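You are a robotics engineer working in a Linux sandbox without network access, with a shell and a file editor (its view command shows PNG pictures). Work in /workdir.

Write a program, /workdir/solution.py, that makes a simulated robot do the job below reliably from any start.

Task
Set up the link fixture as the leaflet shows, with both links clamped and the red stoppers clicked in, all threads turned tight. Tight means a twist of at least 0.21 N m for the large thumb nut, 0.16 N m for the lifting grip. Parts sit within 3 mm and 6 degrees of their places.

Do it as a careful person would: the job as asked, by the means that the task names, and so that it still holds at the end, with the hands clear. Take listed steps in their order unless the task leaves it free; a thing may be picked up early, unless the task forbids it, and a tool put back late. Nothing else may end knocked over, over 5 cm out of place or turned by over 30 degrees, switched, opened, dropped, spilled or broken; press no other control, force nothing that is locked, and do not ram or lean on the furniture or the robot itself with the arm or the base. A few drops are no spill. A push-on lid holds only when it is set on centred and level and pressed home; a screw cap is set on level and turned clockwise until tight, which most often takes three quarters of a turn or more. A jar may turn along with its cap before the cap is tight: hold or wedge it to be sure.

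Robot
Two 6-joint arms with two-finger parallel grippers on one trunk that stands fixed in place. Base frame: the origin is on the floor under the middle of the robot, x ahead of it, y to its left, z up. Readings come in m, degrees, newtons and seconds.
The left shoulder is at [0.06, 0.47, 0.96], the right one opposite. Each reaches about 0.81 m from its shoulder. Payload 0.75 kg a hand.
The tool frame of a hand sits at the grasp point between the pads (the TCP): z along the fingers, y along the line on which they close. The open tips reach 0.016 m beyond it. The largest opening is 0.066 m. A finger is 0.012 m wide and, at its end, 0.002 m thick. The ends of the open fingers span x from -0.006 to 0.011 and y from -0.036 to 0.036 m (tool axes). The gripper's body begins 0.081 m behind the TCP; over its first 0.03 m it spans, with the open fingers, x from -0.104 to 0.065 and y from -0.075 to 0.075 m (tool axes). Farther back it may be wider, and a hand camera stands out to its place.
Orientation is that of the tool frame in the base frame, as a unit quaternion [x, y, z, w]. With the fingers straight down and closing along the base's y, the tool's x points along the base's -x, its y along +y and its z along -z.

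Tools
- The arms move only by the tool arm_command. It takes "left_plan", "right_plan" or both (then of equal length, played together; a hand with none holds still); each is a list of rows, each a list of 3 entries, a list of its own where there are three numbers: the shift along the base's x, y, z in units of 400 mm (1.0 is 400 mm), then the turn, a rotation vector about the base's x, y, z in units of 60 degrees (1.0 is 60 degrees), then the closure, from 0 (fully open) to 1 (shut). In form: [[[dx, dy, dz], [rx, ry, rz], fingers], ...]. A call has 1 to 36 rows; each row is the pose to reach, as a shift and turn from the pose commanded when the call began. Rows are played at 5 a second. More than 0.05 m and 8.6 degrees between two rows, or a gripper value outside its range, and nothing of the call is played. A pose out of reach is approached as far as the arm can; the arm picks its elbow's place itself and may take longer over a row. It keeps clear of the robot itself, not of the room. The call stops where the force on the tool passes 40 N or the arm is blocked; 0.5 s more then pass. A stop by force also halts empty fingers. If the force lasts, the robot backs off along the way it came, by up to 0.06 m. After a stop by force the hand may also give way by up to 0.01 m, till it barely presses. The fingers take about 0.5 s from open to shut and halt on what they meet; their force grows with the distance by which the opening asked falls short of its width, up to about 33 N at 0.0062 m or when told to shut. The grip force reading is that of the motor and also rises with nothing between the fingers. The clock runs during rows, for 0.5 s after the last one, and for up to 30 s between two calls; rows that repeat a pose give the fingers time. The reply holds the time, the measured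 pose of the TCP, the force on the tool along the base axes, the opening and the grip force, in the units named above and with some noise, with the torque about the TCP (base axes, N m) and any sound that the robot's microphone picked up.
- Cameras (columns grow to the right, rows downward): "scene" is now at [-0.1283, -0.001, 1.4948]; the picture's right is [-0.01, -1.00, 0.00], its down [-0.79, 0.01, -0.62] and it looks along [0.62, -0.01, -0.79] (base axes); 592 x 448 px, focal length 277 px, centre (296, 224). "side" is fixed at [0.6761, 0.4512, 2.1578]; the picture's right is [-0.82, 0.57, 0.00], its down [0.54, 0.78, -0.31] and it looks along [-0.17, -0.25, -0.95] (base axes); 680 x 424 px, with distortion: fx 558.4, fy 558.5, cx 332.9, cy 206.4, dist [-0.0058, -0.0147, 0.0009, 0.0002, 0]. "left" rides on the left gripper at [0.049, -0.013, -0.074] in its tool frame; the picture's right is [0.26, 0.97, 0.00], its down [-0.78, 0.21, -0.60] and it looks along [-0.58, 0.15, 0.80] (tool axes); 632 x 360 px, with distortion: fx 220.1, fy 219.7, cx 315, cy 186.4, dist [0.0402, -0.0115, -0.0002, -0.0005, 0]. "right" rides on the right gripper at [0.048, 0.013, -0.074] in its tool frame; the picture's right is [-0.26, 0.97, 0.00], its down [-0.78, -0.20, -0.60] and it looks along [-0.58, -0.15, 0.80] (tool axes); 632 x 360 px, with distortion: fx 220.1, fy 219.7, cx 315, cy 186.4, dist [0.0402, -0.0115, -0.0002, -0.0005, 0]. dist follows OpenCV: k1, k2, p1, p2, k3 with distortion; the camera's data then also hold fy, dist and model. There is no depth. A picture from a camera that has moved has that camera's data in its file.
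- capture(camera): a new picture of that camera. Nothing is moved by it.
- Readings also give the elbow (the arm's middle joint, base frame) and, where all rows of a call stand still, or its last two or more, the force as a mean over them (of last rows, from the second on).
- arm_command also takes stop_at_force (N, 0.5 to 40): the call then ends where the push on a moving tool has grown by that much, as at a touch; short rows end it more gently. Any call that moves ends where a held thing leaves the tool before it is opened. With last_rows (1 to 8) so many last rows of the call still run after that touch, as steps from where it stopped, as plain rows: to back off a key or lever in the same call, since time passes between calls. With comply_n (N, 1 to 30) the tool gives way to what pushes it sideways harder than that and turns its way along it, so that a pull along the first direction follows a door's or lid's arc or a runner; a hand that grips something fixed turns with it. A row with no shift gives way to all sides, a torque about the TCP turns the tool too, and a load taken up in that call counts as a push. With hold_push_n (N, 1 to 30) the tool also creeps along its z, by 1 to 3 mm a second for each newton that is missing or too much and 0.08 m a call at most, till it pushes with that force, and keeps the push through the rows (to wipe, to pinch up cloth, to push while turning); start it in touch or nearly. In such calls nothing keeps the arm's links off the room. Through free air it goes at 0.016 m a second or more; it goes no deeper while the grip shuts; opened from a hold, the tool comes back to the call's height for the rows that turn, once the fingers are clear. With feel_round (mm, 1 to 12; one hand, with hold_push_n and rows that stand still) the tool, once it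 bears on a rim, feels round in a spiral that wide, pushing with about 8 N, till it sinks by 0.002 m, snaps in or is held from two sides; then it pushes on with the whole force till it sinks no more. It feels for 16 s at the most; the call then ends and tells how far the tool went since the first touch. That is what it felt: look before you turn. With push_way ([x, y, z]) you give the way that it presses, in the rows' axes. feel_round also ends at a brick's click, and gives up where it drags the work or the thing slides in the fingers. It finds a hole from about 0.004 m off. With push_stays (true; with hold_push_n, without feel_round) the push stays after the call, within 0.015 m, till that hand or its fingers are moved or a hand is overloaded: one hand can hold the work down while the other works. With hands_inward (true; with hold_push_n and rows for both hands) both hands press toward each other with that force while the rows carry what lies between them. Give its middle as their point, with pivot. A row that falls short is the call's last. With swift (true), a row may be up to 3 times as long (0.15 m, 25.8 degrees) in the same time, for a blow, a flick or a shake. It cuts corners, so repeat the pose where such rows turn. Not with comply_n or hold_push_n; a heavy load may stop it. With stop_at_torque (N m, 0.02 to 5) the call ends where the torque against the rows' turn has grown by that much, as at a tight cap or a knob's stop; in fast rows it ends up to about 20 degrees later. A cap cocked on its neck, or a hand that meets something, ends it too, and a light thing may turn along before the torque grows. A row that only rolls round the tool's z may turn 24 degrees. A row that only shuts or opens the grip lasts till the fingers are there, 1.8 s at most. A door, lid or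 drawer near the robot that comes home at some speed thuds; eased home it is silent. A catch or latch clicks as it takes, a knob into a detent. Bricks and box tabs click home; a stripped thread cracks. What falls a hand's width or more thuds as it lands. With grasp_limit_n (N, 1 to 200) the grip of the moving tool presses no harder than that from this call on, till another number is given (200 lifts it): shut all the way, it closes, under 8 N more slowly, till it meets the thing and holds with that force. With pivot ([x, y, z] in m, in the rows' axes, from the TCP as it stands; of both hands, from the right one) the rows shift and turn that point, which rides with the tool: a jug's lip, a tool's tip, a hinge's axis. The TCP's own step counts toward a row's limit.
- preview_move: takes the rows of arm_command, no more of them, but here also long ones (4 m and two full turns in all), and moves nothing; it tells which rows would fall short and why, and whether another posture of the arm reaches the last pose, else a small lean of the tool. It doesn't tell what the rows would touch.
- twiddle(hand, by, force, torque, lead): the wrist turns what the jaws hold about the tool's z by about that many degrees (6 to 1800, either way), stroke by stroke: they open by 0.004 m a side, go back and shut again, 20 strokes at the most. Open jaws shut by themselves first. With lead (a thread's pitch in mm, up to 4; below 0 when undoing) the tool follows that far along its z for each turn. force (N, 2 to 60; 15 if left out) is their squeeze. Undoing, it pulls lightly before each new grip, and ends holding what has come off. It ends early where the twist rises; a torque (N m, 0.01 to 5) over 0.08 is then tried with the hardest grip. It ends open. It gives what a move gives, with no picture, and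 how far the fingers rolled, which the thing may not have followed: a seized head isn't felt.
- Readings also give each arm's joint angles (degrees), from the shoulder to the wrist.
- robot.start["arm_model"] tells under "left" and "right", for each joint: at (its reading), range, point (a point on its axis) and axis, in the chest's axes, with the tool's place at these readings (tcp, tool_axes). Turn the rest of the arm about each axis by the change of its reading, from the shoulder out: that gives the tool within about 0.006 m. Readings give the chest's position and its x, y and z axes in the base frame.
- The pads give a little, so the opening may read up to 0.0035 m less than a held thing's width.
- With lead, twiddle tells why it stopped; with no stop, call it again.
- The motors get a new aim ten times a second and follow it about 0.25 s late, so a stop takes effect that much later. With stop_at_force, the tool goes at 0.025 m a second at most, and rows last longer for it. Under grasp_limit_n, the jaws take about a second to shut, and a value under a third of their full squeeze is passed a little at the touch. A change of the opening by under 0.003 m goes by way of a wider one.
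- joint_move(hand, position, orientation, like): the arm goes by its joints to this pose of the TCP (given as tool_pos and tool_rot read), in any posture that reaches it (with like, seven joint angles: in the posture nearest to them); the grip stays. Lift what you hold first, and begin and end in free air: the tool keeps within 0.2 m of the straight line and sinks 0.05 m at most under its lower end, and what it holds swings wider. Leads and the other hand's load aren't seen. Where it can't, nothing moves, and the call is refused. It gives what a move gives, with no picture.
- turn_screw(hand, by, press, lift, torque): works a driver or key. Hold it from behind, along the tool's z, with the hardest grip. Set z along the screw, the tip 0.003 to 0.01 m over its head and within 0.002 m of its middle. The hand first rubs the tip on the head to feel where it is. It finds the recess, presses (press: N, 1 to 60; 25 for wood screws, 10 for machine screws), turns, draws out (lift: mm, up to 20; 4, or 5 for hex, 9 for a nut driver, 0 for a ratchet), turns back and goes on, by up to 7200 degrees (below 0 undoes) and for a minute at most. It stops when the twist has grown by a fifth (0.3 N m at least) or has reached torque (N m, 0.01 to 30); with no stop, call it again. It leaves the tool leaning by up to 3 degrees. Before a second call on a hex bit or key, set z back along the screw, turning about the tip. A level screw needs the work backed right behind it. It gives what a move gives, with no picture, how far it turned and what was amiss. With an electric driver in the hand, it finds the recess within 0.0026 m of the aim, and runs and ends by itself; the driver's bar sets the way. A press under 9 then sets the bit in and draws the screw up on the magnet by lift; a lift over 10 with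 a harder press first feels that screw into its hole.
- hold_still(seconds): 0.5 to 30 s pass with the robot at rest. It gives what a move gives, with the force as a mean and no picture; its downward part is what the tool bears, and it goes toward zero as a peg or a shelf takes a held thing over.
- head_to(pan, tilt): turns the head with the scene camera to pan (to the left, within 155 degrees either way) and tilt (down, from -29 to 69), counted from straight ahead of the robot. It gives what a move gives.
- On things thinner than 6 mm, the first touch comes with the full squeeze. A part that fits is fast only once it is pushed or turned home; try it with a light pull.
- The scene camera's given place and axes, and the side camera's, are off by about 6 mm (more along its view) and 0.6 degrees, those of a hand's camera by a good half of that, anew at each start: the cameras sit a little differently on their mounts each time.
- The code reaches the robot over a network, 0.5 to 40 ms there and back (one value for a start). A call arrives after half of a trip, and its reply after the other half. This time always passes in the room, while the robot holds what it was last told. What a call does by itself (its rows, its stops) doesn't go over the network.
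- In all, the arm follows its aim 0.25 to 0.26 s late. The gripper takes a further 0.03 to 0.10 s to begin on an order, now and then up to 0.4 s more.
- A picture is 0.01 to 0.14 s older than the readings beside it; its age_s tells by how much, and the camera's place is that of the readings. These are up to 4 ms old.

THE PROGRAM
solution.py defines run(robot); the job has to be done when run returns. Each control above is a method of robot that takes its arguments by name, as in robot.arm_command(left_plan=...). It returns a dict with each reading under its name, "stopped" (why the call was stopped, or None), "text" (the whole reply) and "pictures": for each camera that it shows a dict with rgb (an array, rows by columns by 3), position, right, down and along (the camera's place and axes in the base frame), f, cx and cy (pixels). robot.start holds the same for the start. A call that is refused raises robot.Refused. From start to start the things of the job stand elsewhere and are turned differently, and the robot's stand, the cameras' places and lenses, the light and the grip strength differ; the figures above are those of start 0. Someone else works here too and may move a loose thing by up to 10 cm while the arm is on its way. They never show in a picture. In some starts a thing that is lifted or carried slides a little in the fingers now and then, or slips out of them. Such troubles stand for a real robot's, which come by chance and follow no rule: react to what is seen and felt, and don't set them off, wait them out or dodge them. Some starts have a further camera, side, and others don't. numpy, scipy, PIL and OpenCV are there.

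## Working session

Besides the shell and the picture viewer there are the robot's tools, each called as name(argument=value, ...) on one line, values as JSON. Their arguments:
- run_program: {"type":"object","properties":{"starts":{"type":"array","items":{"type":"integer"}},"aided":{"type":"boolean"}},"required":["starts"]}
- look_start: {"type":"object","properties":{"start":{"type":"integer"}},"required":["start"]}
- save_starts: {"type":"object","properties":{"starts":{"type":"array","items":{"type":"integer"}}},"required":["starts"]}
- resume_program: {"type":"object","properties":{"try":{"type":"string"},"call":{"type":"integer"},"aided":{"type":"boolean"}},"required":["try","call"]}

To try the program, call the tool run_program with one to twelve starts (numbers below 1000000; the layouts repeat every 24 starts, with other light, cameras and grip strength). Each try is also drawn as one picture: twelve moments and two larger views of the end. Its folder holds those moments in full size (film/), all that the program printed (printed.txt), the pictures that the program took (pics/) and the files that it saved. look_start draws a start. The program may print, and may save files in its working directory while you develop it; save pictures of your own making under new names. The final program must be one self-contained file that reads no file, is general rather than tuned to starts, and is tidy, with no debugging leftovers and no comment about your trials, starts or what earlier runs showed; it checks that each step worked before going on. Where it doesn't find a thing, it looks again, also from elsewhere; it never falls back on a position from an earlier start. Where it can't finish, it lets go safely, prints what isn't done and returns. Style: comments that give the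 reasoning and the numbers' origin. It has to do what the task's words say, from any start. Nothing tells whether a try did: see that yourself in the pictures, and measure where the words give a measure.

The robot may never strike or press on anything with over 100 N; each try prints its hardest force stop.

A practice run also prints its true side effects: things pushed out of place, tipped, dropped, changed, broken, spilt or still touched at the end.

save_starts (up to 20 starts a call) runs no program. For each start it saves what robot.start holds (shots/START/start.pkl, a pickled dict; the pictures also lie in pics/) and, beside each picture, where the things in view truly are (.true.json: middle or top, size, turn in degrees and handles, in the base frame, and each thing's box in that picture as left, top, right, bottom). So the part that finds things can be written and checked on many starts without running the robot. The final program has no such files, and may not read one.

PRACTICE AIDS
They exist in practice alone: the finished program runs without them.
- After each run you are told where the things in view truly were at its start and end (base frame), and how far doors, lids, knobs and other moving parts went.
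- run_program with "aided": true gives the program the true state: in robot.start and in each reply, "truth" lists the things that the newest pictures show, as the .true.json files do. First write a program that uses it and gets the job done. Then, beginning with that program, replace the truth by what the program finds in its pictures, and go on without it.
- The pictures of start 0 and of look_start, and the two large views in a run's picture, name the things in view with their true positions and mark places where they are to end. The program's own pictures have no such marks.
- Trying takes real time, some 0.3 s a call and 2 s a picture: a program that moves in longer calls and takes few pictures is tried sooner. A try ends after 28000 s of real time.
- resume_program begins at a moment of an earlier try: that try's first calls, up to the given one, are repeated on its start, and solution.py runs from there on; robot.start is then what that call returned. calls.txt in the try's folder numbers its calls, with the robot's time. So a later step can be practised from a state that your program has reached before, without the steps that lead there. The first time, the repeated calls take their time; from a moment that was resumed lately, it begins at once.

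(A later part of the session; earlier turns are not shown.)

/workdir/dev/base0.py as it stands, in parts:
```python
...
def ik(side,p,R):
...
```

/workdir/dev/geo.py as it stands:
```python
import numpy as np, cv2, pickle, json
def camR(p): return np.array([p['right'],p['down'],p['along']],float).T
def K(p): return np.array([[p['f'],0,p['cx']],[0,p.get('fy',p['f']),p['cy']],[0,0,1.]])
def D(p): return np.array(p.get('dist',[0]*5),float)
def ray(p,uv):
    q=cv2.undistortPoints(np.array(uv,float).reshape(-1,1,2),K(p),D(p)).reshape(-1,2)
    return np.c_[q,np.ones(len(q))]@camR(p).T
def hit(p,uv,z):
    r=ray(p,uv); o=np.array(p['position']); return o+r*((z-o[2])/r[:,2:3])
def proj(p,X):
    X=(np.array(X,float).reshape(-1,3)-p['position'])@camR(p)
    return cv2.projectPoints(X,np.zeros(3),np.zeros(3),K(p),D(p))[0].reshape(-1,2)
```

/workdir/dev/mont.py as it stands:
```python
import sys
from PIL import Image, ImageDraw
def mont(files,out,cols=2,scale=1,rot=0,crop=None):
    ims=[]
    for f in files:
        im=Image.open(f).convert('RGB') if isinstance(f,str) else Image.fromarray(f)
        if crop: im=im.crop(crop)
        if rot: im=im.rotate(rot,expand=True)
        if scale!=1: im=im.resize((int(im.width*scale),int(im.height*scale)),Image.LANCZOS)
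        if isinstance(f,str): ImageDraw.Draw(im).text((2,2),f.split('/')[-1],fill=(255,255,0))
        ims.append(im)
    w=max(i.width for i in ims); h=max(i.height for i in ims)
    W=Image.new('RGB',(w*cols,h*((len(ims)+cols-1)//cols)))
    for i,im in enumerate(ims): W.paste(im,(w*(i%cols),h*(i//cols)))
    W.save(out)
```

run_program(starts=[0,5,9,17], aided=true)

```text
start 0: the program ran to its end; ended at 96 s after 86 calls; force stops 0; side effects: none; picture: runs/005_start0/film.png
truly, at the start (base frame, m): locating pin middle [0.348, 0.277, 0.758], turned -37.0 degrees; locating pin middle [0.63, 0.438, 0.758], turned -116.0 degrees; locating pin middle [0.441, 0.415, 0.758], turned 56.0 degrees; locating pin middle [0.437, 0.166, 0.758], turned 56.0 degrees; heel post middle [0.464, 0.362, 0.766], turned 22.0 degrees; heel post middle [0.388, 0.092, 0.766], turned 90.0 degrees; datum ball pin middle [0.352, 0.038, 0.765], turned -39.0 degrees; setting block middle [0.442, -0.359, 0.752], turned 158.0 degrees; milled link middle [0.532, 0.508, 0.748], turned -14.0 degrees; fixture strap middle [0.361, -0.051, 0.746], turned 23.0 degrees; thick washer middle [0.389, -0.19, 0.758], turned -89.0 degrees; milled link middle [0.73, 0.36, 0.748], turned -77.0 degrees; fixture strap middle [0.597, -0.308, 0.746], turned 161.0 degrees; thick washer middle [0.39, -0.246, 0.758], turned -89.0 degrees; chip stopper middle [0.706, 0.166, 0.749], turned 132.0 degrees; chip stopper middle [0.442, -0.054, 0.749], turned -8.0 degrees
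truly, at the end (base frame, m): locating pin middle [0.348, 0.277, 0.758], turned -37.0 degrees; locating pin middle [0.63, 0.438, 0.758], turned -116.0 degrees; locating pin middle [0.441, 0.415, 0.758], turned 56.0 degrees; locating pin middle [0.437, 0.166, 0.758], turned 56.0 degrees; heel post middle [0.464, 0.362, 0.766], turned 22.0 degrees; heel post middle [0.388, 0.092, 0.766], turned 90.0 degrees; datum ball pin middle [0.352, 0.038, 0.765], turned -39.0 degrees; setting block middle [0.442, -0.359, 0.752], turned 158.0 degrees; milled link middle [0.532, 0.508, 0.748], turned -14.0 degrees; fixture strap middle [0.361, -0.051, 0.746], turned 23.0 degrees; thick washer middle [0.389, -0.19, 0.758], turned -89.0 degrees; milled link middle [0.73, 0.36, 0.748], turned -77.0 degrees; fixture strap middle [0.597, -0.308, 0.746], turned 161.0 degrees; thick washer middle [0.39, -0.246, 0.758], turned -89.0 degrees; chip stopper middle [0.706, 0.166, 0.749], turned 132.0 degrees; chip stopper middle [0.442, -0.054, 0.749], turned -8.0 degrees
[ 0.442 -0.359  0.79 ] err [-4.8 -2.4  7.9] [ 0.99  0.37 -0.1 ] F [-3.9, -1.9, 0.4] q [15.5, 24.6, 0.0, 109.9, 1.5, 45.6, -1.7] gap 0.0662 None [] 1.12
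right t 73.4 cmd [ 0.442 -0.359  0.785] err [-6.7 -2.1 -3.8] [0.54 1.75 0.46] F [2.3, 2.4, -3.1] q [15.5, 19.8, 0.0, 129.4, 10.6, 7.4, -11.2] gap 0.0662 None [] 1.83
right t 75.2 cmd [ 0.442 -0.359  0.777] err [-4.2 -1.6  7.1] [0.99 0.72 0.5 ] F [-2.1, 0.3, 1.4] q [7.5, 20.9, 0.0, 130.1, 77.3, 17.6, -106.7] gap 0.0662 None [] 1.36
right t 77.0 cmd [ 0.442 -0.359  0.855] err [-6.5 -3.7 -7.5] [0.6  1.97 0.16] F [-0.9, -0.3, -2.0] q [15.3, 14.1, 0.0, 115.5, 1.8, 42.2, -2.2] gap 0.0662 None [] 1.33
right t 78.6 cmd [ 0.375 -0.41   0.885] err [0.4 1.2 1.4] [0.89 0.98 0.36] F [4.2, 0.8, -1.6] q [10.3, -2.1, 0.0, 128.6, 1.7, 44.4, -1.9] gap 0.0662 None [] 1.15
right t 79.9 cmd [ 0.375 -0.41   0.82 ] err [-4.4 -1.   9.6] [1.11 0.45 0.35] F [-3.1, -0.6, 0.0] q [10.0, 9.7, 0.0, 126.5, 1.7, 44.1, -2.3] gap 0.0662 None [] 0.94
right t 81.7 cmd [ 0.375 -0.41   0.815] err [-3.7 -0.8  2.4] [0.56 1.14 0.54] F [3.6, 0.3, -1.9] q [9.9, 3.7, 0.0, 144.7, 10.3, 7.7, -11.3] gap 0.0662 None [] 1.28
right t 83.5 cmd [ 0.375 -0.41   0.807] err [-3.1 -1.1  9.3] [0.8  0.26 0.62] F [-2.7, 0.1, 1.0] q [-0.6, 5.7, 0.0, 145.7, 77.9, 18.5, -110.0] gap 0.0662 None [] 1.36
right t 85.3 cmd [ 0.375 -0.41   0.885] err [-6.9 -3.2 -1.9] [0.94 1.68 0.37] F [0.0, -0.1, -2.1] q [9.6, -2.7, 0.0, 130.1, 2.0, 44.2, -2.8] gap 0.0662 None [] 1.45
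right t 87.4 cmd [ 0.59 -0.41  0.85] err [-4.4  1.6  5.1] [1.12 0.17 0.43] F [-5.6, 0.0, -0.4] q [6.3, 34.8, 0.0, 78.8, 1.4, 56.5, -1.2] gap 0.0662 None [] 1.59
right t 88.8 cmd [ 0.59  -0.41   0.785] err [-6.   1.   4.4] [1.14 0.18 0.19] F [-5.4, -0.2, 0.2] q [6.2, 46.7, 0.0, 69.6, 1.3, 63.9, -1.0] gap 0.0662 None [] 1.61
right t 90.5 cmd [ 0.59 -0.41  0.78] err [-10.1  -1.8 -13.2] [0.66 2.51 0.53] F [3.4, 1.1, -2.6] q [5.9, 37.9, 0.0, 96.3, 3.3, 23.2, -3.7] gap 0.0662 None [] 1.29
right t 92.3 cmd [ 0.59  -0.41   0.772] err [-6.1 -0.3  1.9] [0.77 0.93 0.66] F [-2.9, -0.2, 0.5] q [0.6, 37.8, 0.0, 97.4, 40.4, 24.9, -65.4] gap 0.0662 None [] 1.19
right t 94.1 cmd [ 0.59 -0.41  0.85] err [ -7.4  -3.4 -13.4] [ 0.94  1.9  -0.04] F [-1.3, -0.1, -1.9] q [5.7, 36.7, 0.0, 79.1, 1.6, 56.1, -1.5] gap 0.0662 None [] 1.21
right t 96.2 cmd [ 0.41 -0.47  1.  ] err [ 2.4  2.6 -1.8] [1.38 0.69 0.11] F [3.3, 0.5, 0.3] q [-0.4, 0.4, 0.0, 101.5, 1.4, 78.9, -0.7] gap 0.0662 None [] 1.99
wall 1797940608.1682072 112.36016297340393

start 5: the program ran to its end; ended at 201 s after 238 calls; force stops 0; side effects: none; picture: runs/005_start5/film.png
truly, at the start (base frame, m): locating pin middle [0.464, 0.408, 0.758], turned 62.0 degrees; locating pin middle [0.428, 0.211, 0.758], turned -8.0 degrees; locating pin middle [0.438, 0.078, 0.758], turned 91.0 degrees; locating pin middle [0.639, 0.195, 0.758], turned 114.0 degrees; heel post middle [0.462, 0.341, 0.766], turned 128.0 degrees; heel post middle [0.493, 0.503, 0.766], turned 47.0 degrees; datum ball pin middle [0.429, 0.118, 0.765], turned -179.0 degrees; setting block middle [0.502, -0.339, 0.752], turned -59.0 degrees; milled link middle [0.37, -0.032, 0.748], turned 11.0 degrees; fixture strap middle [0.557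, -0.451, 0.746], turned 103.0 degrees; thick washer middle [0.533, -0.205, 0.758], turned -85.0 degrees; milled link middle [0.373, 0.209, 0.748], turned -107.0 degrees; fixture strap middle [0.393, -0.28, 0.746], turned -132.0 degrees; thick washer middle [0.537, -0.261, 0.758], turned -85.0 degrees; chip stopper middle [0.49, 0.204, 0.749], turned 107.0 degrees; chip stopper middle [0.432, 0.16, 0.749], turned -142.0 degrees
truly, at the end (base frame, m): locating pin middle [0.464, 0.408, 0.758], turned 62.0 degrees; locating pin middle [0.428, 0.211, 0.758], turned -8.0 degrees; locating pin middle [0.438, 0.078, 0.758], turned 91.0 degrees; locating pin middle [0.639, 0.195, 0.758], turned 114.0 degrees; heel post middle [0.462, 0.341, 0.766], turned 128.0 degrees; heel post middle [0.493, 0.503, 0.766], turned 47.0 degrees; datum ball pin middle [0.429, 0.118, 0.765], turned -179.0 degrees; setting block middle [0.502, -0.339, 0.752], turned -59.0 degrees; milled link middle [0.37, -0.032, 0.748], turned 11.0 degrees; fixture strap middle [0.557, -0.451, 0.746], turned 103.0 degrees; thick washer middle [0.533, -0.205, 0.758], turned -85.0 degrees; milled link middle [0.373, 0.209, 0.748], turned -107.0 degrees; fixture strap middle [0.393, -0.28, 0.746], turned -132.0 degrees; thick washer middle [0.537, -0.261, 0.758], turned -85.0 degrees; chip stopper middle [0.49, 0.204, 0.749], turned 107.0 degrees; chip stopper middle [0.432, 0.16, 0.749], turned -142.0 degrees
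1.4] [0.5  0.89 0.48] F [-2.4, -1.4, 1.6] q [38.2, 42.4, 0.0, 67.7, -0.9, 42.6, -3.9] gap 0.0661 None [] 0.65
right t 189.1 cmd [ 0.5488 -0.0867  0.8587] err [-1.5 -2.1  1. ] [0.26 0.48 0.65] F [-0.7, -1.6, 0.1] q [38.2, 42.5, 0.0, 67.7, -0.9, 42.8, -4.0] gap 0.0661 None [] 0.6
right t 189.8 cmd [ 0.5471 -0.0861  0.8588] err [-0.7 -2.5  0.3] [0.38 0.52 0.38] F [-1.4, -1.1, 0.1] q [38.2, 42.5, 0.0, 67.7, -0.6, 43.0, -3.6] gap 0.0661 None [] 0.59
right t 190.6 cmd [ 0.5454 -0.0854  0.8589] err [-0.6 -2.4 -1. ] [0.61 0.7  0.51] F [-1.1, 0.0, 1.1] q [38.3, 42.5, 0.0, 67.9, 0.0, 43.1, -3.6] gap 0.0661 None [] 0.65
right t 191.4 cmd [ 0.5437 -0.0848  0.859 ] err [-1.  -2.4 -1.5] [0.3  0.64 0.66] F [0.9, -0.1, 0.8] q [38.4, 42.5, 0.0, 67.9, -0.1, 43.4, -3.4] gap 0.0661 None [] 0.62
right t 192.1 cmd [ 0.542  -0.0842  0.8592] err [-0.1 -2.2 -2.3] [0.46 0.58 0.37] F [1.5, 1.1, 1.4] q [38.5, 42.5, 0.0, 67.9, 0.1, 43.4, -3.0] gap 0.0661 None [] 0.61
right t 192.9 cmd [ 0.5403 -0.0836  0.8593] err [ 0.3 -2.7 -3.1] [0.3  0.46 0.54] F [2.9, 1.8, -0.1] q [38.6, 42.5, 0.0, 68.1, 0.1, 43.4, -2.9] gap 0.0661 None [] 0.72
right t 193.7 cmd [ 0.5386 -0.083   0.8594] err [-0.4 -2.3 -4.9] [0.27 0.69 0.58] F [1.6, 1.4, -0.3] q [38.7, 42.5, 0.0, 68.3, 0.6, 43.6, -2.9] gap 0.0661 None [] 0.63
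right t 194.4 cmd [ 0.5369 -0.0824  0.8595] err [-0.7 -3.3 -5.9] [0.22 0.9  0.29] F [0.6, 1.1, 1.1] q [38.7, 42.5, 0.0, 68.3, 0.7, 44.0, -2.4] gap 0.0661 None [] 0.62
right t 195.2 cmd [ 0.5352 -0.0818  0.8596] err [-1.2 -1.7 -6.4] [0.17 0.82 0.49] F [0.2, 1.5, 0.4] q [39.0, 42.5, 0.0, 68.4, 0.7, 44.0, -2.0] gap 0.0661 None [] 0.67
right t 196.2 cmd [ 0.5335 -0.0812  0.8597] err [-2.5 -2.8 -7.7] [0.01 1.5  0.42] F [1.1, 0.1, 0.0] q [39.0, 42.5, 0.0, 68.4, 1.3, 44.8, -2.1] gap 0.0661 None [] 0.74
right t 196.9 cmd [ 0.5317 -0.0806  0.8599] err [-1.6 -2.3 -8. ] [-0.07  1.17  0.57] F [2.8, 1.6, 0.4] q [39.2, 42.5, 0.0, 68.5, 1.3, 44.8, -1.9] gap 0.0661 None [] 0.58
right t 197.7 cmd [ 0.53 -0.08  0.86] err [-1.4 -3.2 -9. ] [-0.2   1.06  0.64] F [0.1, -0.1, -0.2] q [39.2, 42.5, 0.0, 68.5, 1.4, 45.1, -1.9] gap 0.0661 None [] 0.59
right t 198.4 cmd [ 0.5283 -0.0794  0.8601] err [-0.6 -3.1 -9.3] [0.04 1.14 0.38] F [3.3, 2.5, 0.2] q [39.2, 42.5, 0.0, 68.6, 1.8, 45.1, -1.5] gap 0.0661 None [] 1.26
right t 201.4 cmd [ 0.41 -0.47  1.  ] err [-1.1  1.1 -6.2] [1.03 1.72 0.  ] F [-0.1, -0.5, -3.3] q [-0.4, 0.6, 0.0, 102.1, 1.0, 79.1, -0.6] gap 0.0661 None [] 2.17
wall 1797940608.8882163 244.04786324501038

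start 9: the program ran to its end; ended at 198 s after 238 calls; force stops 0; side effects: none; picture: runs/005_start9/film.png
truly, at the start (base frame, m): locating pin middle [0.7, 0.301, 0.758], turned -3.0 degrees; locating pin middle [0.4, 0.102, 0.758], turned 80.0 degrees; locating pin middle [0.429, 0.258, 0.758], turned -17.0 degrees; locating pin middle [0.549, 0.475, 0.758], turned -159.0 degrees; heel post middle [0.625, 0.202, 0.766], turned -4.0 degrees; heel post middle [0.43, 0.178, 0.766], turned -42.0 degrees; datum ball pin middle [0.491, 0.425, 0.765], turned -90.0 degrees; setting block middle [0.569, -0.402, 0.752], turned 180.0 degrees; milled link middle [0.362, 0.376, 0.748], turned 96.0 degrees; fixture strap middle [0.611, -0.205, 0.746], turned 50.0 degrees; thick washer middle [0.391, -0.093, 0.758], turned -64.0 degrees; milled link middle [0.441, 0.35, 0.748], turned 61.0 degrees; fixture strap middle [0.626, -0.32, 0.746], turned 115.0 degrees; thick washer middle [0.415, -0.143, 0.758], turned -64.0 degrees; chip stopper middle [0.71, 0.386, 0.749], turned 34.0 degrees; chip stopper middle [0.658, -0.054, 0.749], turned 38.0 degrees
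truly, at the end (base frame, m): locating pin middle [0.7, 0.301, 0.758], turned -3.0 degrees; locating pin middle [0.4, 0.102, 0.758], turned 80.0 degrees; locating pin middle [0.429, 0.258, 0.758], turned -17.0 degrees; locating pin middle [0.549, 0.475, 0.758], turned -159.0 degrees; heel post middle [0.625, 0.202, 0.766], turned -4.0 degrees; heel post middle [0.43, 0.178, 0.766], turned -42.0 degrees; datum ball pin middle [0.491, 0.425, 0.765], turned -90.0 degrees; setting block middle [0.569, -0.402, 0.752], turned 180.0 degrees; milled link middle [0.362, 0.376, 0.748], turned 96.0 degrees; fixture strap middle [0.611, -0.205, 0.746], turned 50.0 degrees; thick washer middle [0.391, -0.093, 0.758], turned -64.0 degrees; milled link middle [0.441, 0.35, 0.748], turned 61.0 degrees; fixture strap middle [0.626, -0.32, 0.746], turned 115.0 degrees; thick washer middle [0.415, -0.143, 0.758], turned -64.0 degrees; chip stopper middle [0.71, 0.386, 0.749], turned 34.0 degrees; chip stopper middle [0.658, -0.054, 0.749], turned 38.0 degrees
  1.3] [0.29 1.05 0.57] F [-1.9, -1.4, 0.0] q [38.1, 42.1, 0.0, 68.2, -0.9, 42.8, -4.2] gap 0.0662 None [] 0.59
right t 185.9 cmd [ 0.5488 -0.0867  0.8587] err [-2.5 -3.3  1. ] [0.49 0.81 0.75] F [-1.3, 0.5, 0.8] q [38.0, 42.1, 0.0, 68.3, -0.2, 42.7, -4.5] gap 0.0662 None [] 0.9
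right t 186.8 cmd [ 0.5471 -0.0861  0.8588] err [-1.7 -3.7  0.4] [0.63 0.74 0.56] F [-0.2, 0.4, -0.3] q [38.1, 42.1, 0.0, 68.3, -0.2, 42.7, -4.0] gap 0.0662 None [] 0.71
right t 187.5 cmd [ 0.5454 -0.0854  0.8589] err [-2.7 -3.7 -1.7] [0.44 0.75 0.59] F [2.5, 1.6, 1.0] q [38.3, 42.1, 0.0, 68.6, 0.0, 42.9, -3.8] gap 0.0662 None [] 0.63
right t 188.3 cmd [ 0.5437 -0.0848  0.859 ] err [-2.  -3.5 -1.9] [0.63 0.79 0.59] F [2.2, 1.3, 0.3] q [38.3, 42.1, 0.0, 68.7, 0.4, 42.9, -3.8] gap 0.0662 None [] 0.58
right t 189.0 cmd [ 0.542  -0.0842  0.8592] err [-2.2 -4.8 -3.2] [0.21 0.97 0.82] F [-2.0, -2.2, -0.5] q [38.4, 42.2, 0.0, 68.7, 0.4, 43.4, -3.7] gap 0.0662 None [] 0.55
right t 189.8 cmd [ 0.5403 -0.0836  0.8593] err [-2.  -4.4 -3.7] [0.23 0.97 0.51] F [0.8, 0.5, 0.7] q [38.5, 42.1, 0.0, 68.7, 0.3, 43.6, -3.0] gap 0.0662 None [] 0.62
right t 190.5 cmd [ 0.5386 -0.083   0.8594] err [-2.1 -4.3 -4.3] [0.16 1.   0.61] F [1.0, 0.8, 0.1] q [38.6, 42.1, 0.0, 68.7, 0.6, 43.9, -2.9] gap 0.0662 None [] 0.64
right t 191.2 cmd [ 0.5369 -0.0824  0.8595] err [-2.2 -4.2 -4.8] [0.05 1.05 0.77] F [1.1, 1.1, 0.0] q [38.7, 42.1, 0.0, 68.7, 0.9, 44.2, -2.9] gap 0.0662 None [] 0.58
right t 192.0 cmd [ 0.5352 -0.0818  0.8596] err [-2.7 -4.1 -5.7] [-0.06  1.12  0.45] F [1.7, -0.6, -0.6] q [38.9, 42.1, 0.0, 68.7, 0.9, 44.5, -2.2] gap 0.0662 None [] 0.57
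right t 192.8 cmd [ 0.5335 -0.0812  0.8597] err [-3.  -2.9 -6.2] [0.37 1.48 0.53] F [2.7, 2.6, 0.4] q [39.0, 42.1, 0.0, 68.9, 1.7, 44.5, -2.4] gap 0.0662 None [] 0.7
right t 193.5 cmd [ 0.5317 -0.0806  0.8599] err [-1.3 -3.9 -6.8] [0.22 1.01 0.64] F [3.0, 1.9, 0.4] q [39.0, 42.1, 0.0, 68.9, 1.5, 44.5, -2.2] gap 0.0662 None [] 0.64
right t 194.3 cmd [ 0.53 -0.08  0.86] err [-2.3 -4.8 -8.1] [-0.18  1.33  0.64] F [0.9, 0.1, -1.2] q [39.1, 42.1, 0.0, 68.9, 1.7, 45.2, -2.1] gap 0.0662 None [] 0.62
right t 195.0 cmd [ 0.5283 -0.0794  0.8601] err [-2.3 -5.4 -9.5] [-0.09  1.47  0.37] F [3.0, 1.2, 0.4] q [39.2, 42.1, 0.0, 69.2, 1.8, 45.2, -1.5] gap 0.0662 None [] 0.55
right t 198.0 cmd [ 0.41 -0.47  1.  ] err [-3.8  1.6 -5.8] [1.03 1.83 0.34] F [0.8, 0.6, -2.1] q [-0.3, 0.1, 0.0, 102.6, 1.0, 79.2, -0.9] gap 0.0662 None [] 2.78
wall 1797940607.8333204 234.65234303474426

start 17: the program ran to its end; ended at 196 s after 238 calls; force stops 0; side effects: none; picture: runs/005_start17/film.png
truly, at the start (base frame, m): locating pin middle [0.588, 0.42, 0.758], turned 133.0 degrees; locating pin middle [0.476, 0.273, 0.758], turned -90.0 degrees; locating pin middle [0.547, 0.489, 0.758], turned 43.0 degrees; locating pin middle [0.455, 0.461, 0.758], turned 44.0 degrees; heel post middle [0.699, 0.373, 0.766], turned 52.0 degrees; heel post middle [0.72, 0.328, 0.766], turned 170.0 degrees; datum ball pin middle [0.391, 0.319, 0.765], turned -116.0 degrees; setting block middle [0.692, -0.421, 0.752], turned -109.0 degrees; milled link middle [0.425, 0.164, 0.748], turned 112.0 degrees; fixture strap middle [0.571, -0.247, 0.746], turned -156.0 degrees; thick washer middle [0.475, -0.2, 0.758], turned -66.0 degrees; milled link middle [0.349, 0.151, 0.748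], turned 99.0 degrees; fixture strap middle [0.651, -0.219, 0.746], turned 2.0 degrees; thick washer middle [0.497, -0.251, 0.758], turned -66.0 degrees; chip stopper middle [0.398, 0.055, 0.749], turned 0.0 degrees; chip stopper middle [0.353, 0.235, 0.749], turned -102.0 degrees
truly, at the end (base frame, m): locating pin middle [0.588, 0.42, 0.758], turned 133.0 degrees; locating pin middle [0.476, 0.273, 0.758], turned -90.0 degrees; locating pin middle [0.547, 0.489, 0.758], turned 43.0 degrees; locating pin middle [0.455, 0.461, 0.758], turned 44.0 degrees; heel post middle [0.699, 0.373, 0.766], turned 52.0 degrees; heel post middle [0.72, 0.328, 0.766], turned 170.0 degrees; datum ball pin middle [0.391, 0.319, 0.765], turned -116.0 degrees; setting block middle [0.692, -0.421, 0.752], turned -109.0 degrees; milled link middle [0.425, 0.164, 0.748], turned 112.0 degrees; fixture strap middle [0.571, -0.247, 0.746], turned -156.0 degrees; thick washer middle [0.475, -0.2, 0.758], turned -66.0 degrees; milled link middle [0.349, 0.151, 0.748], turned 99.0 degrees; fixture strap middle [0.651, -0.219, 0.746], turned 2.0 degrees; thick washer middle [0.497, -0.251, 0.758], turned -66.0 degrees; chip stopper middle [0.398, 0.055, 0.749], turned 0.0 degrees; chip stopper middle [0.353, 0.235, 0.749], turned -102.0 degrees
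.6  0.2] [0.37 1.08 0.7 ] F [-4.5, -3.5, 1.5] q [38.2, 42.3, 0.0, 68.2, -0.8, 42.6, -4.4] gap 0.0662 None [] 0.81
right t 184.3 cmd [ 0.5488 -0.0867  0.8587] err [-2.5 -2.9 -0. ] [0.18 0.69 0.67] F [-4.1, -3.3, 0.0] q [38.2, 42.3, 0.0, 68.1, -0.7, 42.8, -4.0] gap 0.0662 None [] 0.86
right t 185.1 cmd [ 0.5471 -0.0861  0.8588] err [-1.5 -3.2 -0.2] [0.3  0.73 0.39] F [-2.5, -1.9, 0.9] q [38.2, 42.4, 0.0, 68.1, -0.6, 42.9, -3.5] gap 0.0662 None [] 0.69
right t 185.9 cmd [ 0.5454 -0.0854  0.8589] err [-1.2 -2.3 -0.7] [0.42 0.48 0.59] F [0.9, 1.0, 0.2] q [38.4, 42.4, 0.0, 68.1, -0.3, 42.9, -3.5] gap 0.0662 None [] 0.6
right t 186.6 cmd [ 0.5437 -0.0848  0.859 ] err [-0.7 -3.  -2.3] [0.44 0.58 0.67] F [1.8, 2.1, 1.4] q [38.4, 42.4, 0.0, 68.3, 0.0, 42.9, -3.5] gap 0.0662 None [] 0.58
right t 187.3 cmd [ 0.542  -0.0842  0.8592] err [-0.8 -2.4 -3. ] [0.5  0.57 0.75] F [1.4, 0.6, 0.0] q [38.5, 42.4, 0.0, 68.3, 0.3, 43.0, -3.5] gap 0.0662 None [] 0.63
right t 188.1 cmd [ 0.5403 -0.0836  0.8593] err [-0.2 -2.7 -3.8] [0.46 0.43 0.41] F [3.1, 1.5, 0.0] q [38.6, 42.4, 0.0, 68.4, 0.3, 43.1, -2.9] gap 0.0662 None [] 0.58
right t 188.8 cmd [ 0.5386 -0.083   0.8594] err [ 0.3 -3.2 -4.6] [0.49 0.5  0.53] F [2.8, 1.8, 0.6] q [38.6, 42.4, 0.0, 68.5, 0.6, 43.2, -2.9] gap 0.0662 None [] 0.61
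right t 189.5 cmd [ 0.5369 -0.0824  0.8595] err [-0.8 -3.  -6.1] [0.31 0.76 0.7 ] F [3.7, 2.0, 0.8] q [38.7, 42.4, 0.0, 68.6, 0.9, 43.6, -2.9] gap 0.0662 None [] 0.61
right t 190.3 cmd [ 0.5352 -0.0818  0.8596] err [-1.6 -3.9 -7.2] [0.   1.02 0.33] F [-0.6, -0.7, -0.5] q [38.9, 42.4, 0.0, 68.7, 0.9, 44.2, -2.2] gap 0.0662 None [] 0.64
right t 191.0 cmd [ 0.5335 -0.0812  0.8597] err [-1.4 -2.9 -7.3] [0.04 0.76 0.36] F [3.4, 2.9, -0.3] q [39.1, 42.4, 0.0, 68.7, 0.9, 44.2, -1.9] gap 0.0662 None [] 0.64
right t 191.8 cmd [ 0.5317 -0.0806  0.8599] err [-1.5 -2.1 -8. ] [0.37 1.09 0.42] F [1.5, 1.2, -0.4] q [39.1, 42.4, 0.0, 68.7, 1.7, 44.4, -2.1] gap 0.0662 None [] 0.69
right t 192.6 cmd [ 0.53 -0.08  0.86] err [-1.  -2.8 -8.9] [0.08 0.92 0.67] F [1.7, 1.7, -0.6] q [39.2, 42.4, 0.0, 68.8, 1.6, 44.6, -1.9] gap 0.0662 None [] 0.6
right t 193.3 cmd [ 0.5283 -0.0794  0.8601] err [ -1.1  -3.5 -10.5] [0.07 1.03 0.37] F [3.8, 2.2, -0.3] q [39.3, 42.4, 0.0, 69.0, 1.6, 44.7, -1.3] gap 0.0662 None [] 0.6
right t 196.2 cmd [ 0.41 -0.47  1.  ] err [-1.4  2.2 -5.9] [1.26 1.37 0.34] F [-0.2, -0.2, -3.9] q [-0.3, 0.3, 0.0, 102.5, 1.3, 78.8, -0.9] gap 0.0662 None [] 2.59
wall 1797940608.1275601 242.04565691947937
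```

```bash
cd /workdir/dev; python3 -c "
from mont import *
import glob
f=sorted(glob.glob('../runs/005_start0/pics/*left.png'))[1:]
mont(f,'../pics/a.png',3,1.5,180,(170,0,470,220))
f=sorted(glob.glob('../runs/005_start0/pics/*right.png'))[1:]
mont(f,'../pics/b.png',3,1.3,180,(150,0,480,200))"
```

```text
(no output)
```

View /workdir/pics/a.png

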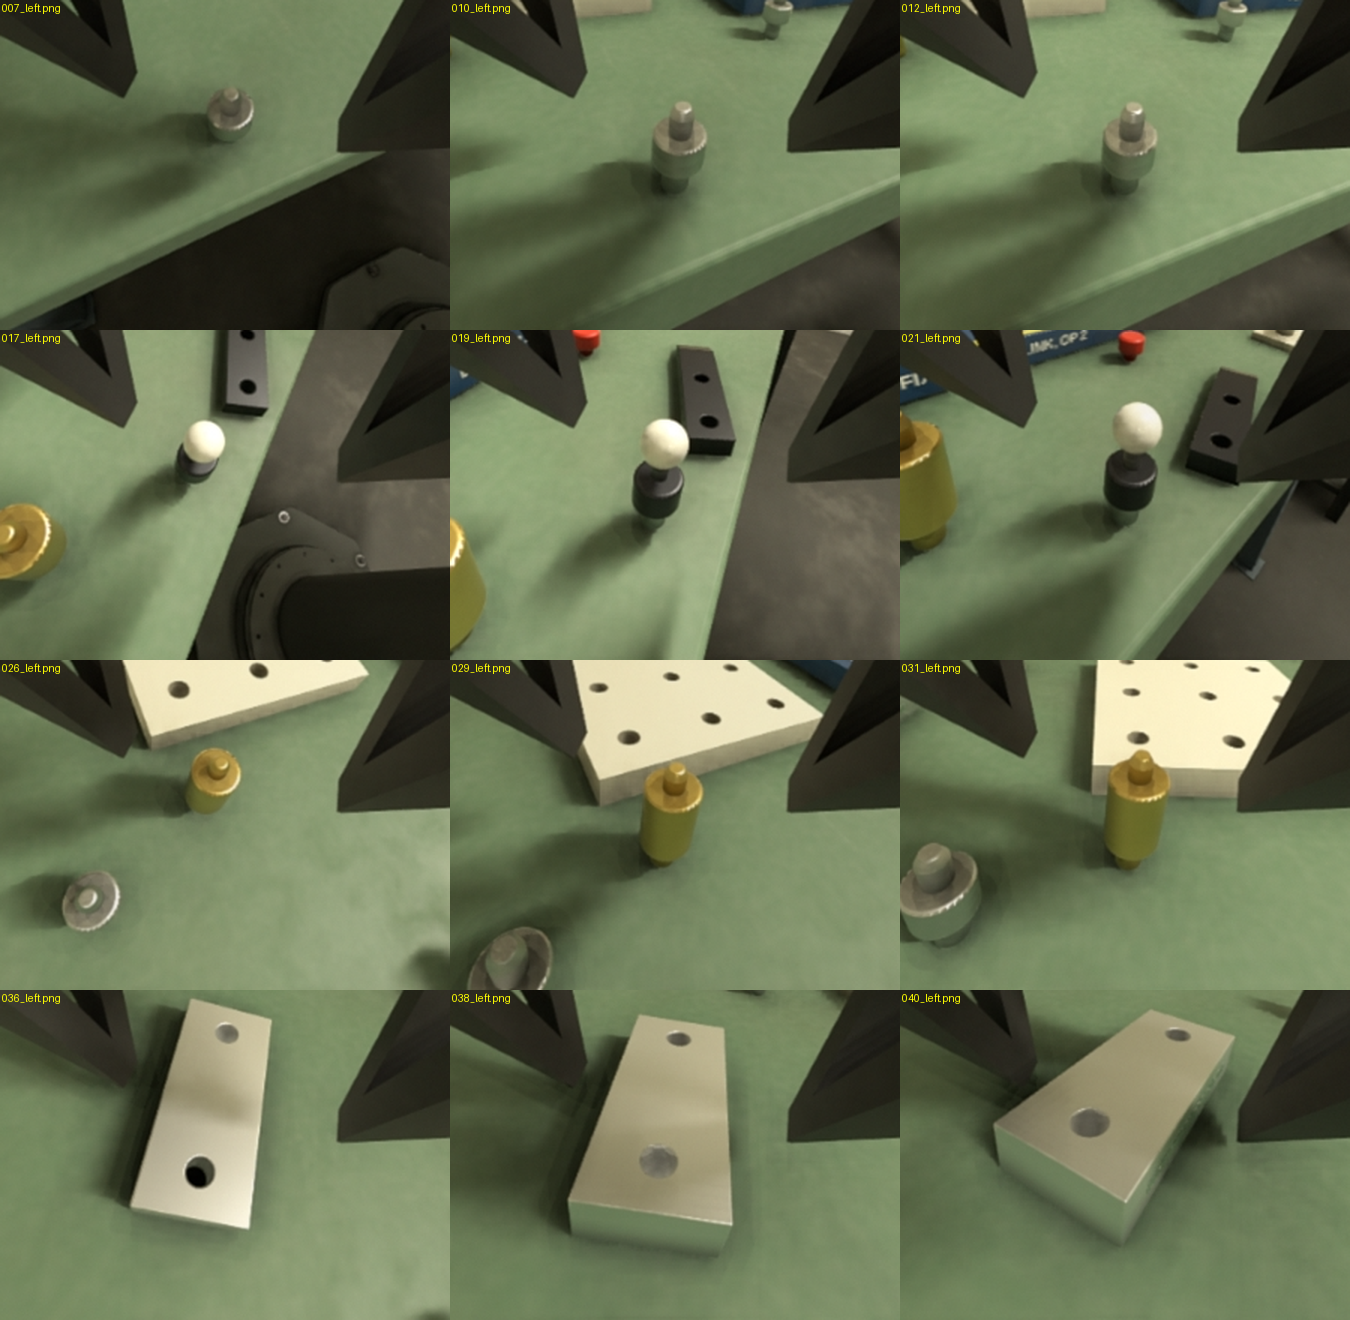

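View /workdir/pics/b.png

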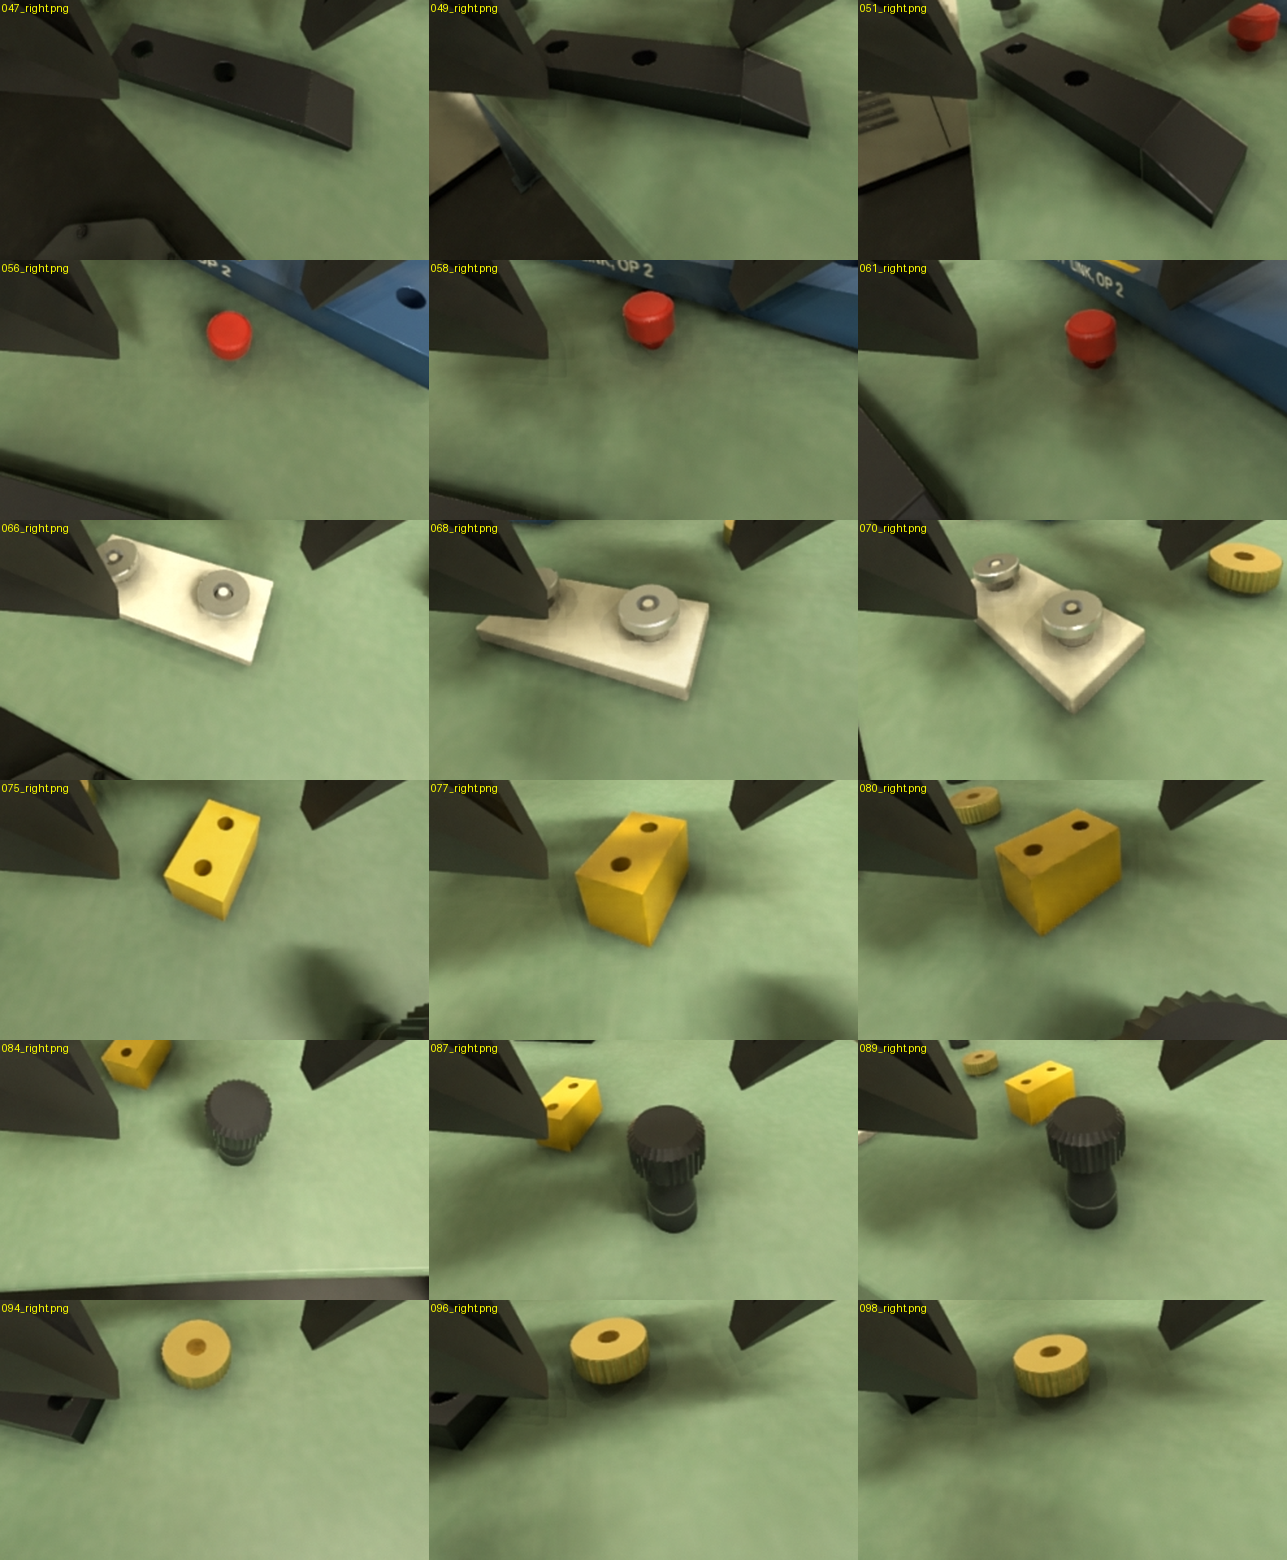

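```bash
cd /workdir/dev; cat > plot.py <<'E'
import numpy as np, cv2
COL=[(200,0,0),(0,0,220),(0,150,0),(200,0,200),(0,150,200),(150,150,0),(0,0,0),(120,120,120)]
def panel(series,title='',w=420,h=280,line=True):
    im=np.full((h,w,3),255,np.uint8)
    xs=np.concatenate([np.asarray(s[0],float) for s in series]); ys=np.concatenate([np.asarray(s[1],float) for s in series])
    x0,x1,y0,y1=xs.min(),xs.max()+1e-9,ys.min(),ys.max()+1e-9
    T=lambda x,y:(int(45+(x-x0)/(x1-x0)*(w-55)),int(h-20-(y-y0)/(y1-y0)*(h-40)))
    def ticks(a,b):
        s=10**np.floor(np.log10((b-a)/2)); s*=1 if (b-a)/s<6 else 2 if (b-a)/s<12 else 5
        return np.arange(np.ceil(a/s),b/s)*s
    for y in ticks(y0,y1): cv2.line(im,T(x0,y),T(x1,y),(220,220,220)); cv2.putText(im,'%g'%round(y,4),(2,T(x0,y)[1]+4),0,0.35,(0,0,0))
    for x in ticks(x0,x1): cv2.line(im,T(x,y0),T(x,y1),(220,220,220)); cv2.putText(im,'%g'%round(x,4),(T(x,y0)[0]-8,h-5),0,0.35,(0,0,0))
    for i,s in enumerate(series):
        P=[T(x,y) for x,y in zip(s[0],s[1])]
        for p in P: cv2.circle(im,p,2,COL[i%8],-1)
        if line: cv2.polylines(im,[np.int32(P)],False,COL[i%8],1,cv2.LINE_AA)
    cv2.putText(im,title,(50,13),0,0.45,(0,0,0)); return im
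def grid(ps,cols,out='/workdir/pics/a.png'):
    ps=list(ps)
    while len(ps)%cols: ps.append(np.zeros_like(ps[0]))
    cv2.imwrite(out,np.vstack([np.hstack(ps[i:i+cols]) for i in range(0,len(ps),cols)]))
E
cat > dyn.py <<'E'
from geo import *
from base0 import *
from plot import *
S=[[] for _ in range(6)]
for s in (5,9,17):
  L=pickle.load(open(f'../runs/005_start{s}/log.pkl','rb'))
  for side in ('left','right'):
    M=[l for l in L if l.get('side')==side][-53:-1]
    qc=np.array([ik(side,l['cp'],l['cR']) for l in M])
    qm=np.array([ik(side,np.array(l['r'][side+'_tool_pos']),Rot.from_quat(l['r'][side+'_tool_rot']).as_matrix()) for l in M])
    for j in range(6): S[j].append((qc[:,j]-qc[0,j],qm[:,j]-qc[0,j]))
    print(s,side,(qm[:3]-qc[0]).round(2).tolist())
grid([panel(S[j],f'joint {j}') for j in range(6)],3)
E
python3 dyn.py
```

```text
5 left [[0.51, 0.69, 1.28, -1.64, -0.33, 1.87], [0.51, 0.68, 1.27, -1.64, -0.31, 1.87], [0.52, 0.68, 1.28, -1.69, -0.2, 1.91]]
5 right [[-0.35, -0.53, 0.38, 1.73, 0.38, -1.86], [-0.32, -0.43, 0.2, 1.61, 0.6, -1.76], [-0.33, -0.47, 0.47, 1.59, 0.33, -1.13]]
9 left [[0.39, 0.92, 0.14, -1.41, 0.24, 1.65], [0.38, 0.91, 0.18, -1.41, 0.21, 1.65], [0.41, 0.89, 0.23, -1.57, 0.14, 1.76]]
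9 right [[-0.39, -0.82, 0.83, 1.76, 0.22, -1.92], [-0.4, -0.83, 0.9, 1.76, 0.16, -1.93], [-0.38, -0.82, 1.31, 1.89, -0.19, -1.74]]
17 left [[0.34, 1.08, 1.05, -1.42, -0.24, 1.33], [0.34, 1.06, 1.08, -1.42, -0.26, 1.32], [0.34, 1.04, 1.1, -1.43, -0.25, 1.33]]
17 right [[-0.41, -0.89, 1.11, 2.03, -0.17, -2.1], [-0.42, -0.9, 1.17, 2.04, -0.22, -2.11], [-0.38, -0.88, 1.15, 1.67, -0.19, -1.24]]
```

View /workdir/pics/a.png

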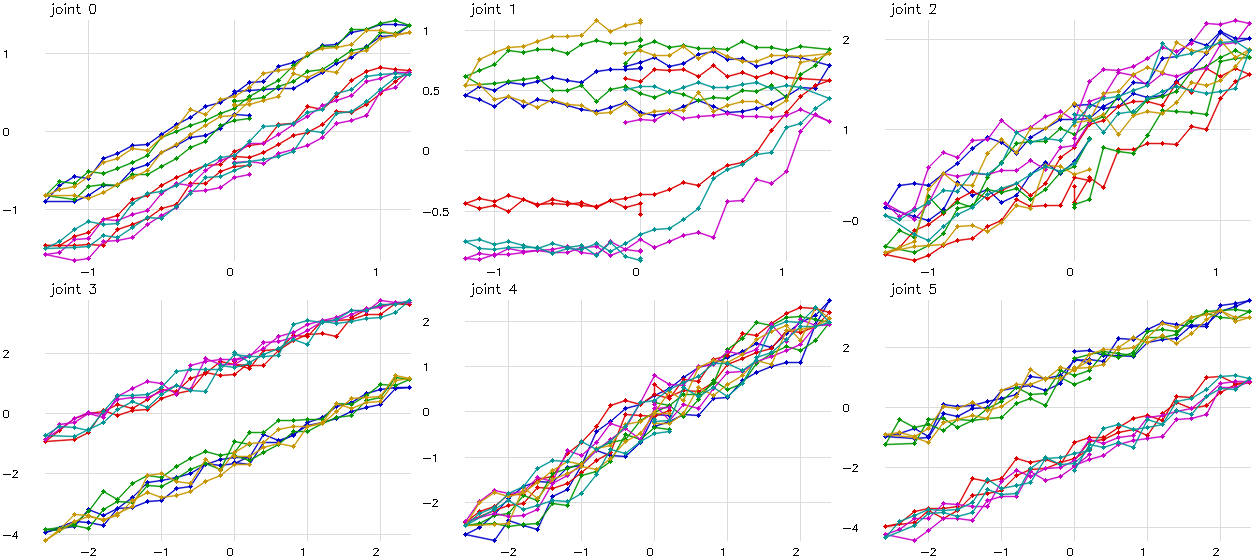

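```bash
cd /workdir/dev; cat > ortho.py <<'E'
from geo import *
def ortho(p,x0,x1,y0,y1,z,res):
    xs=np.arange(x1,x0,-res); ys=np.arange(y1,y0,-res)
    X,Y=np.meshgrid(xs,ys,indexing='ij')
    P=(np.stack([X,Y,np.full_like(X,z)],-1)-p['position'])@camR(p)
    x=P[...,0]/P[...,2]; y=P[...,1]/P[...,2]; d=D(p); r2=np.minimum(x*x+y*y,4); k=1+d[0]*r2+d[1]*r2*r2
    u=p['f']*(x*k+2*d[2]*x*y+d[3]*(r2+2*x*x))+p['cx']; v=p.get('fy',p['f'])*(y*k+d[2]*(r2+2*y*y)+2*d[3]*x*y)+p['cy']
    u[P[...,2]<=0]=-9
    return cv2.remap(p['rgb'],u.astype(np.float32),v.astype(np.float32),cv2.INTER_CUBIC)
E
python3 -c "
from ortho import *
from mont import *
p=json.load(open('../shots/0/pics/000_side.json'))
c=hit(p,np.array([(815,468),(1000,728),(847,833),(665,562)])/3,0.76).mean(0)
print(((hit(p,np.array([(808,497), (822,547), (856,594), (887,639), (922,689), (967,723), (700,570), (761,620), (825,715),(752,527), (910,760),(840,777), (854,798),(797,598), (862,692)])/3,0.76)-c)*1000).round(1)[:,:2].tolist())
L=pickle.load(open('../runs/005_start9/log.pkl','rb'))
P=[l['r']['pictures'][l['cap']] for l in L if 'cap' in l]
mont([p['rgb'] for p in P[2:8]],'../pics/a.png',2,1,180)
"
```

```text
[[-58.5, -127.1], [-43.0, -79.7], [-43.7, -25.6], [-43.3, 24.5], [-43.2, 79.5], [-58.2, 126.6], [57.6, -122.9], [37.9, -52.8], [38.4, 51.2], [-1.9, -131.3], [0.2, 125.8], [57.4, 104.2], [57.5, 126.2], [1.0, -52.0], [0.9, 52.2]]
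```

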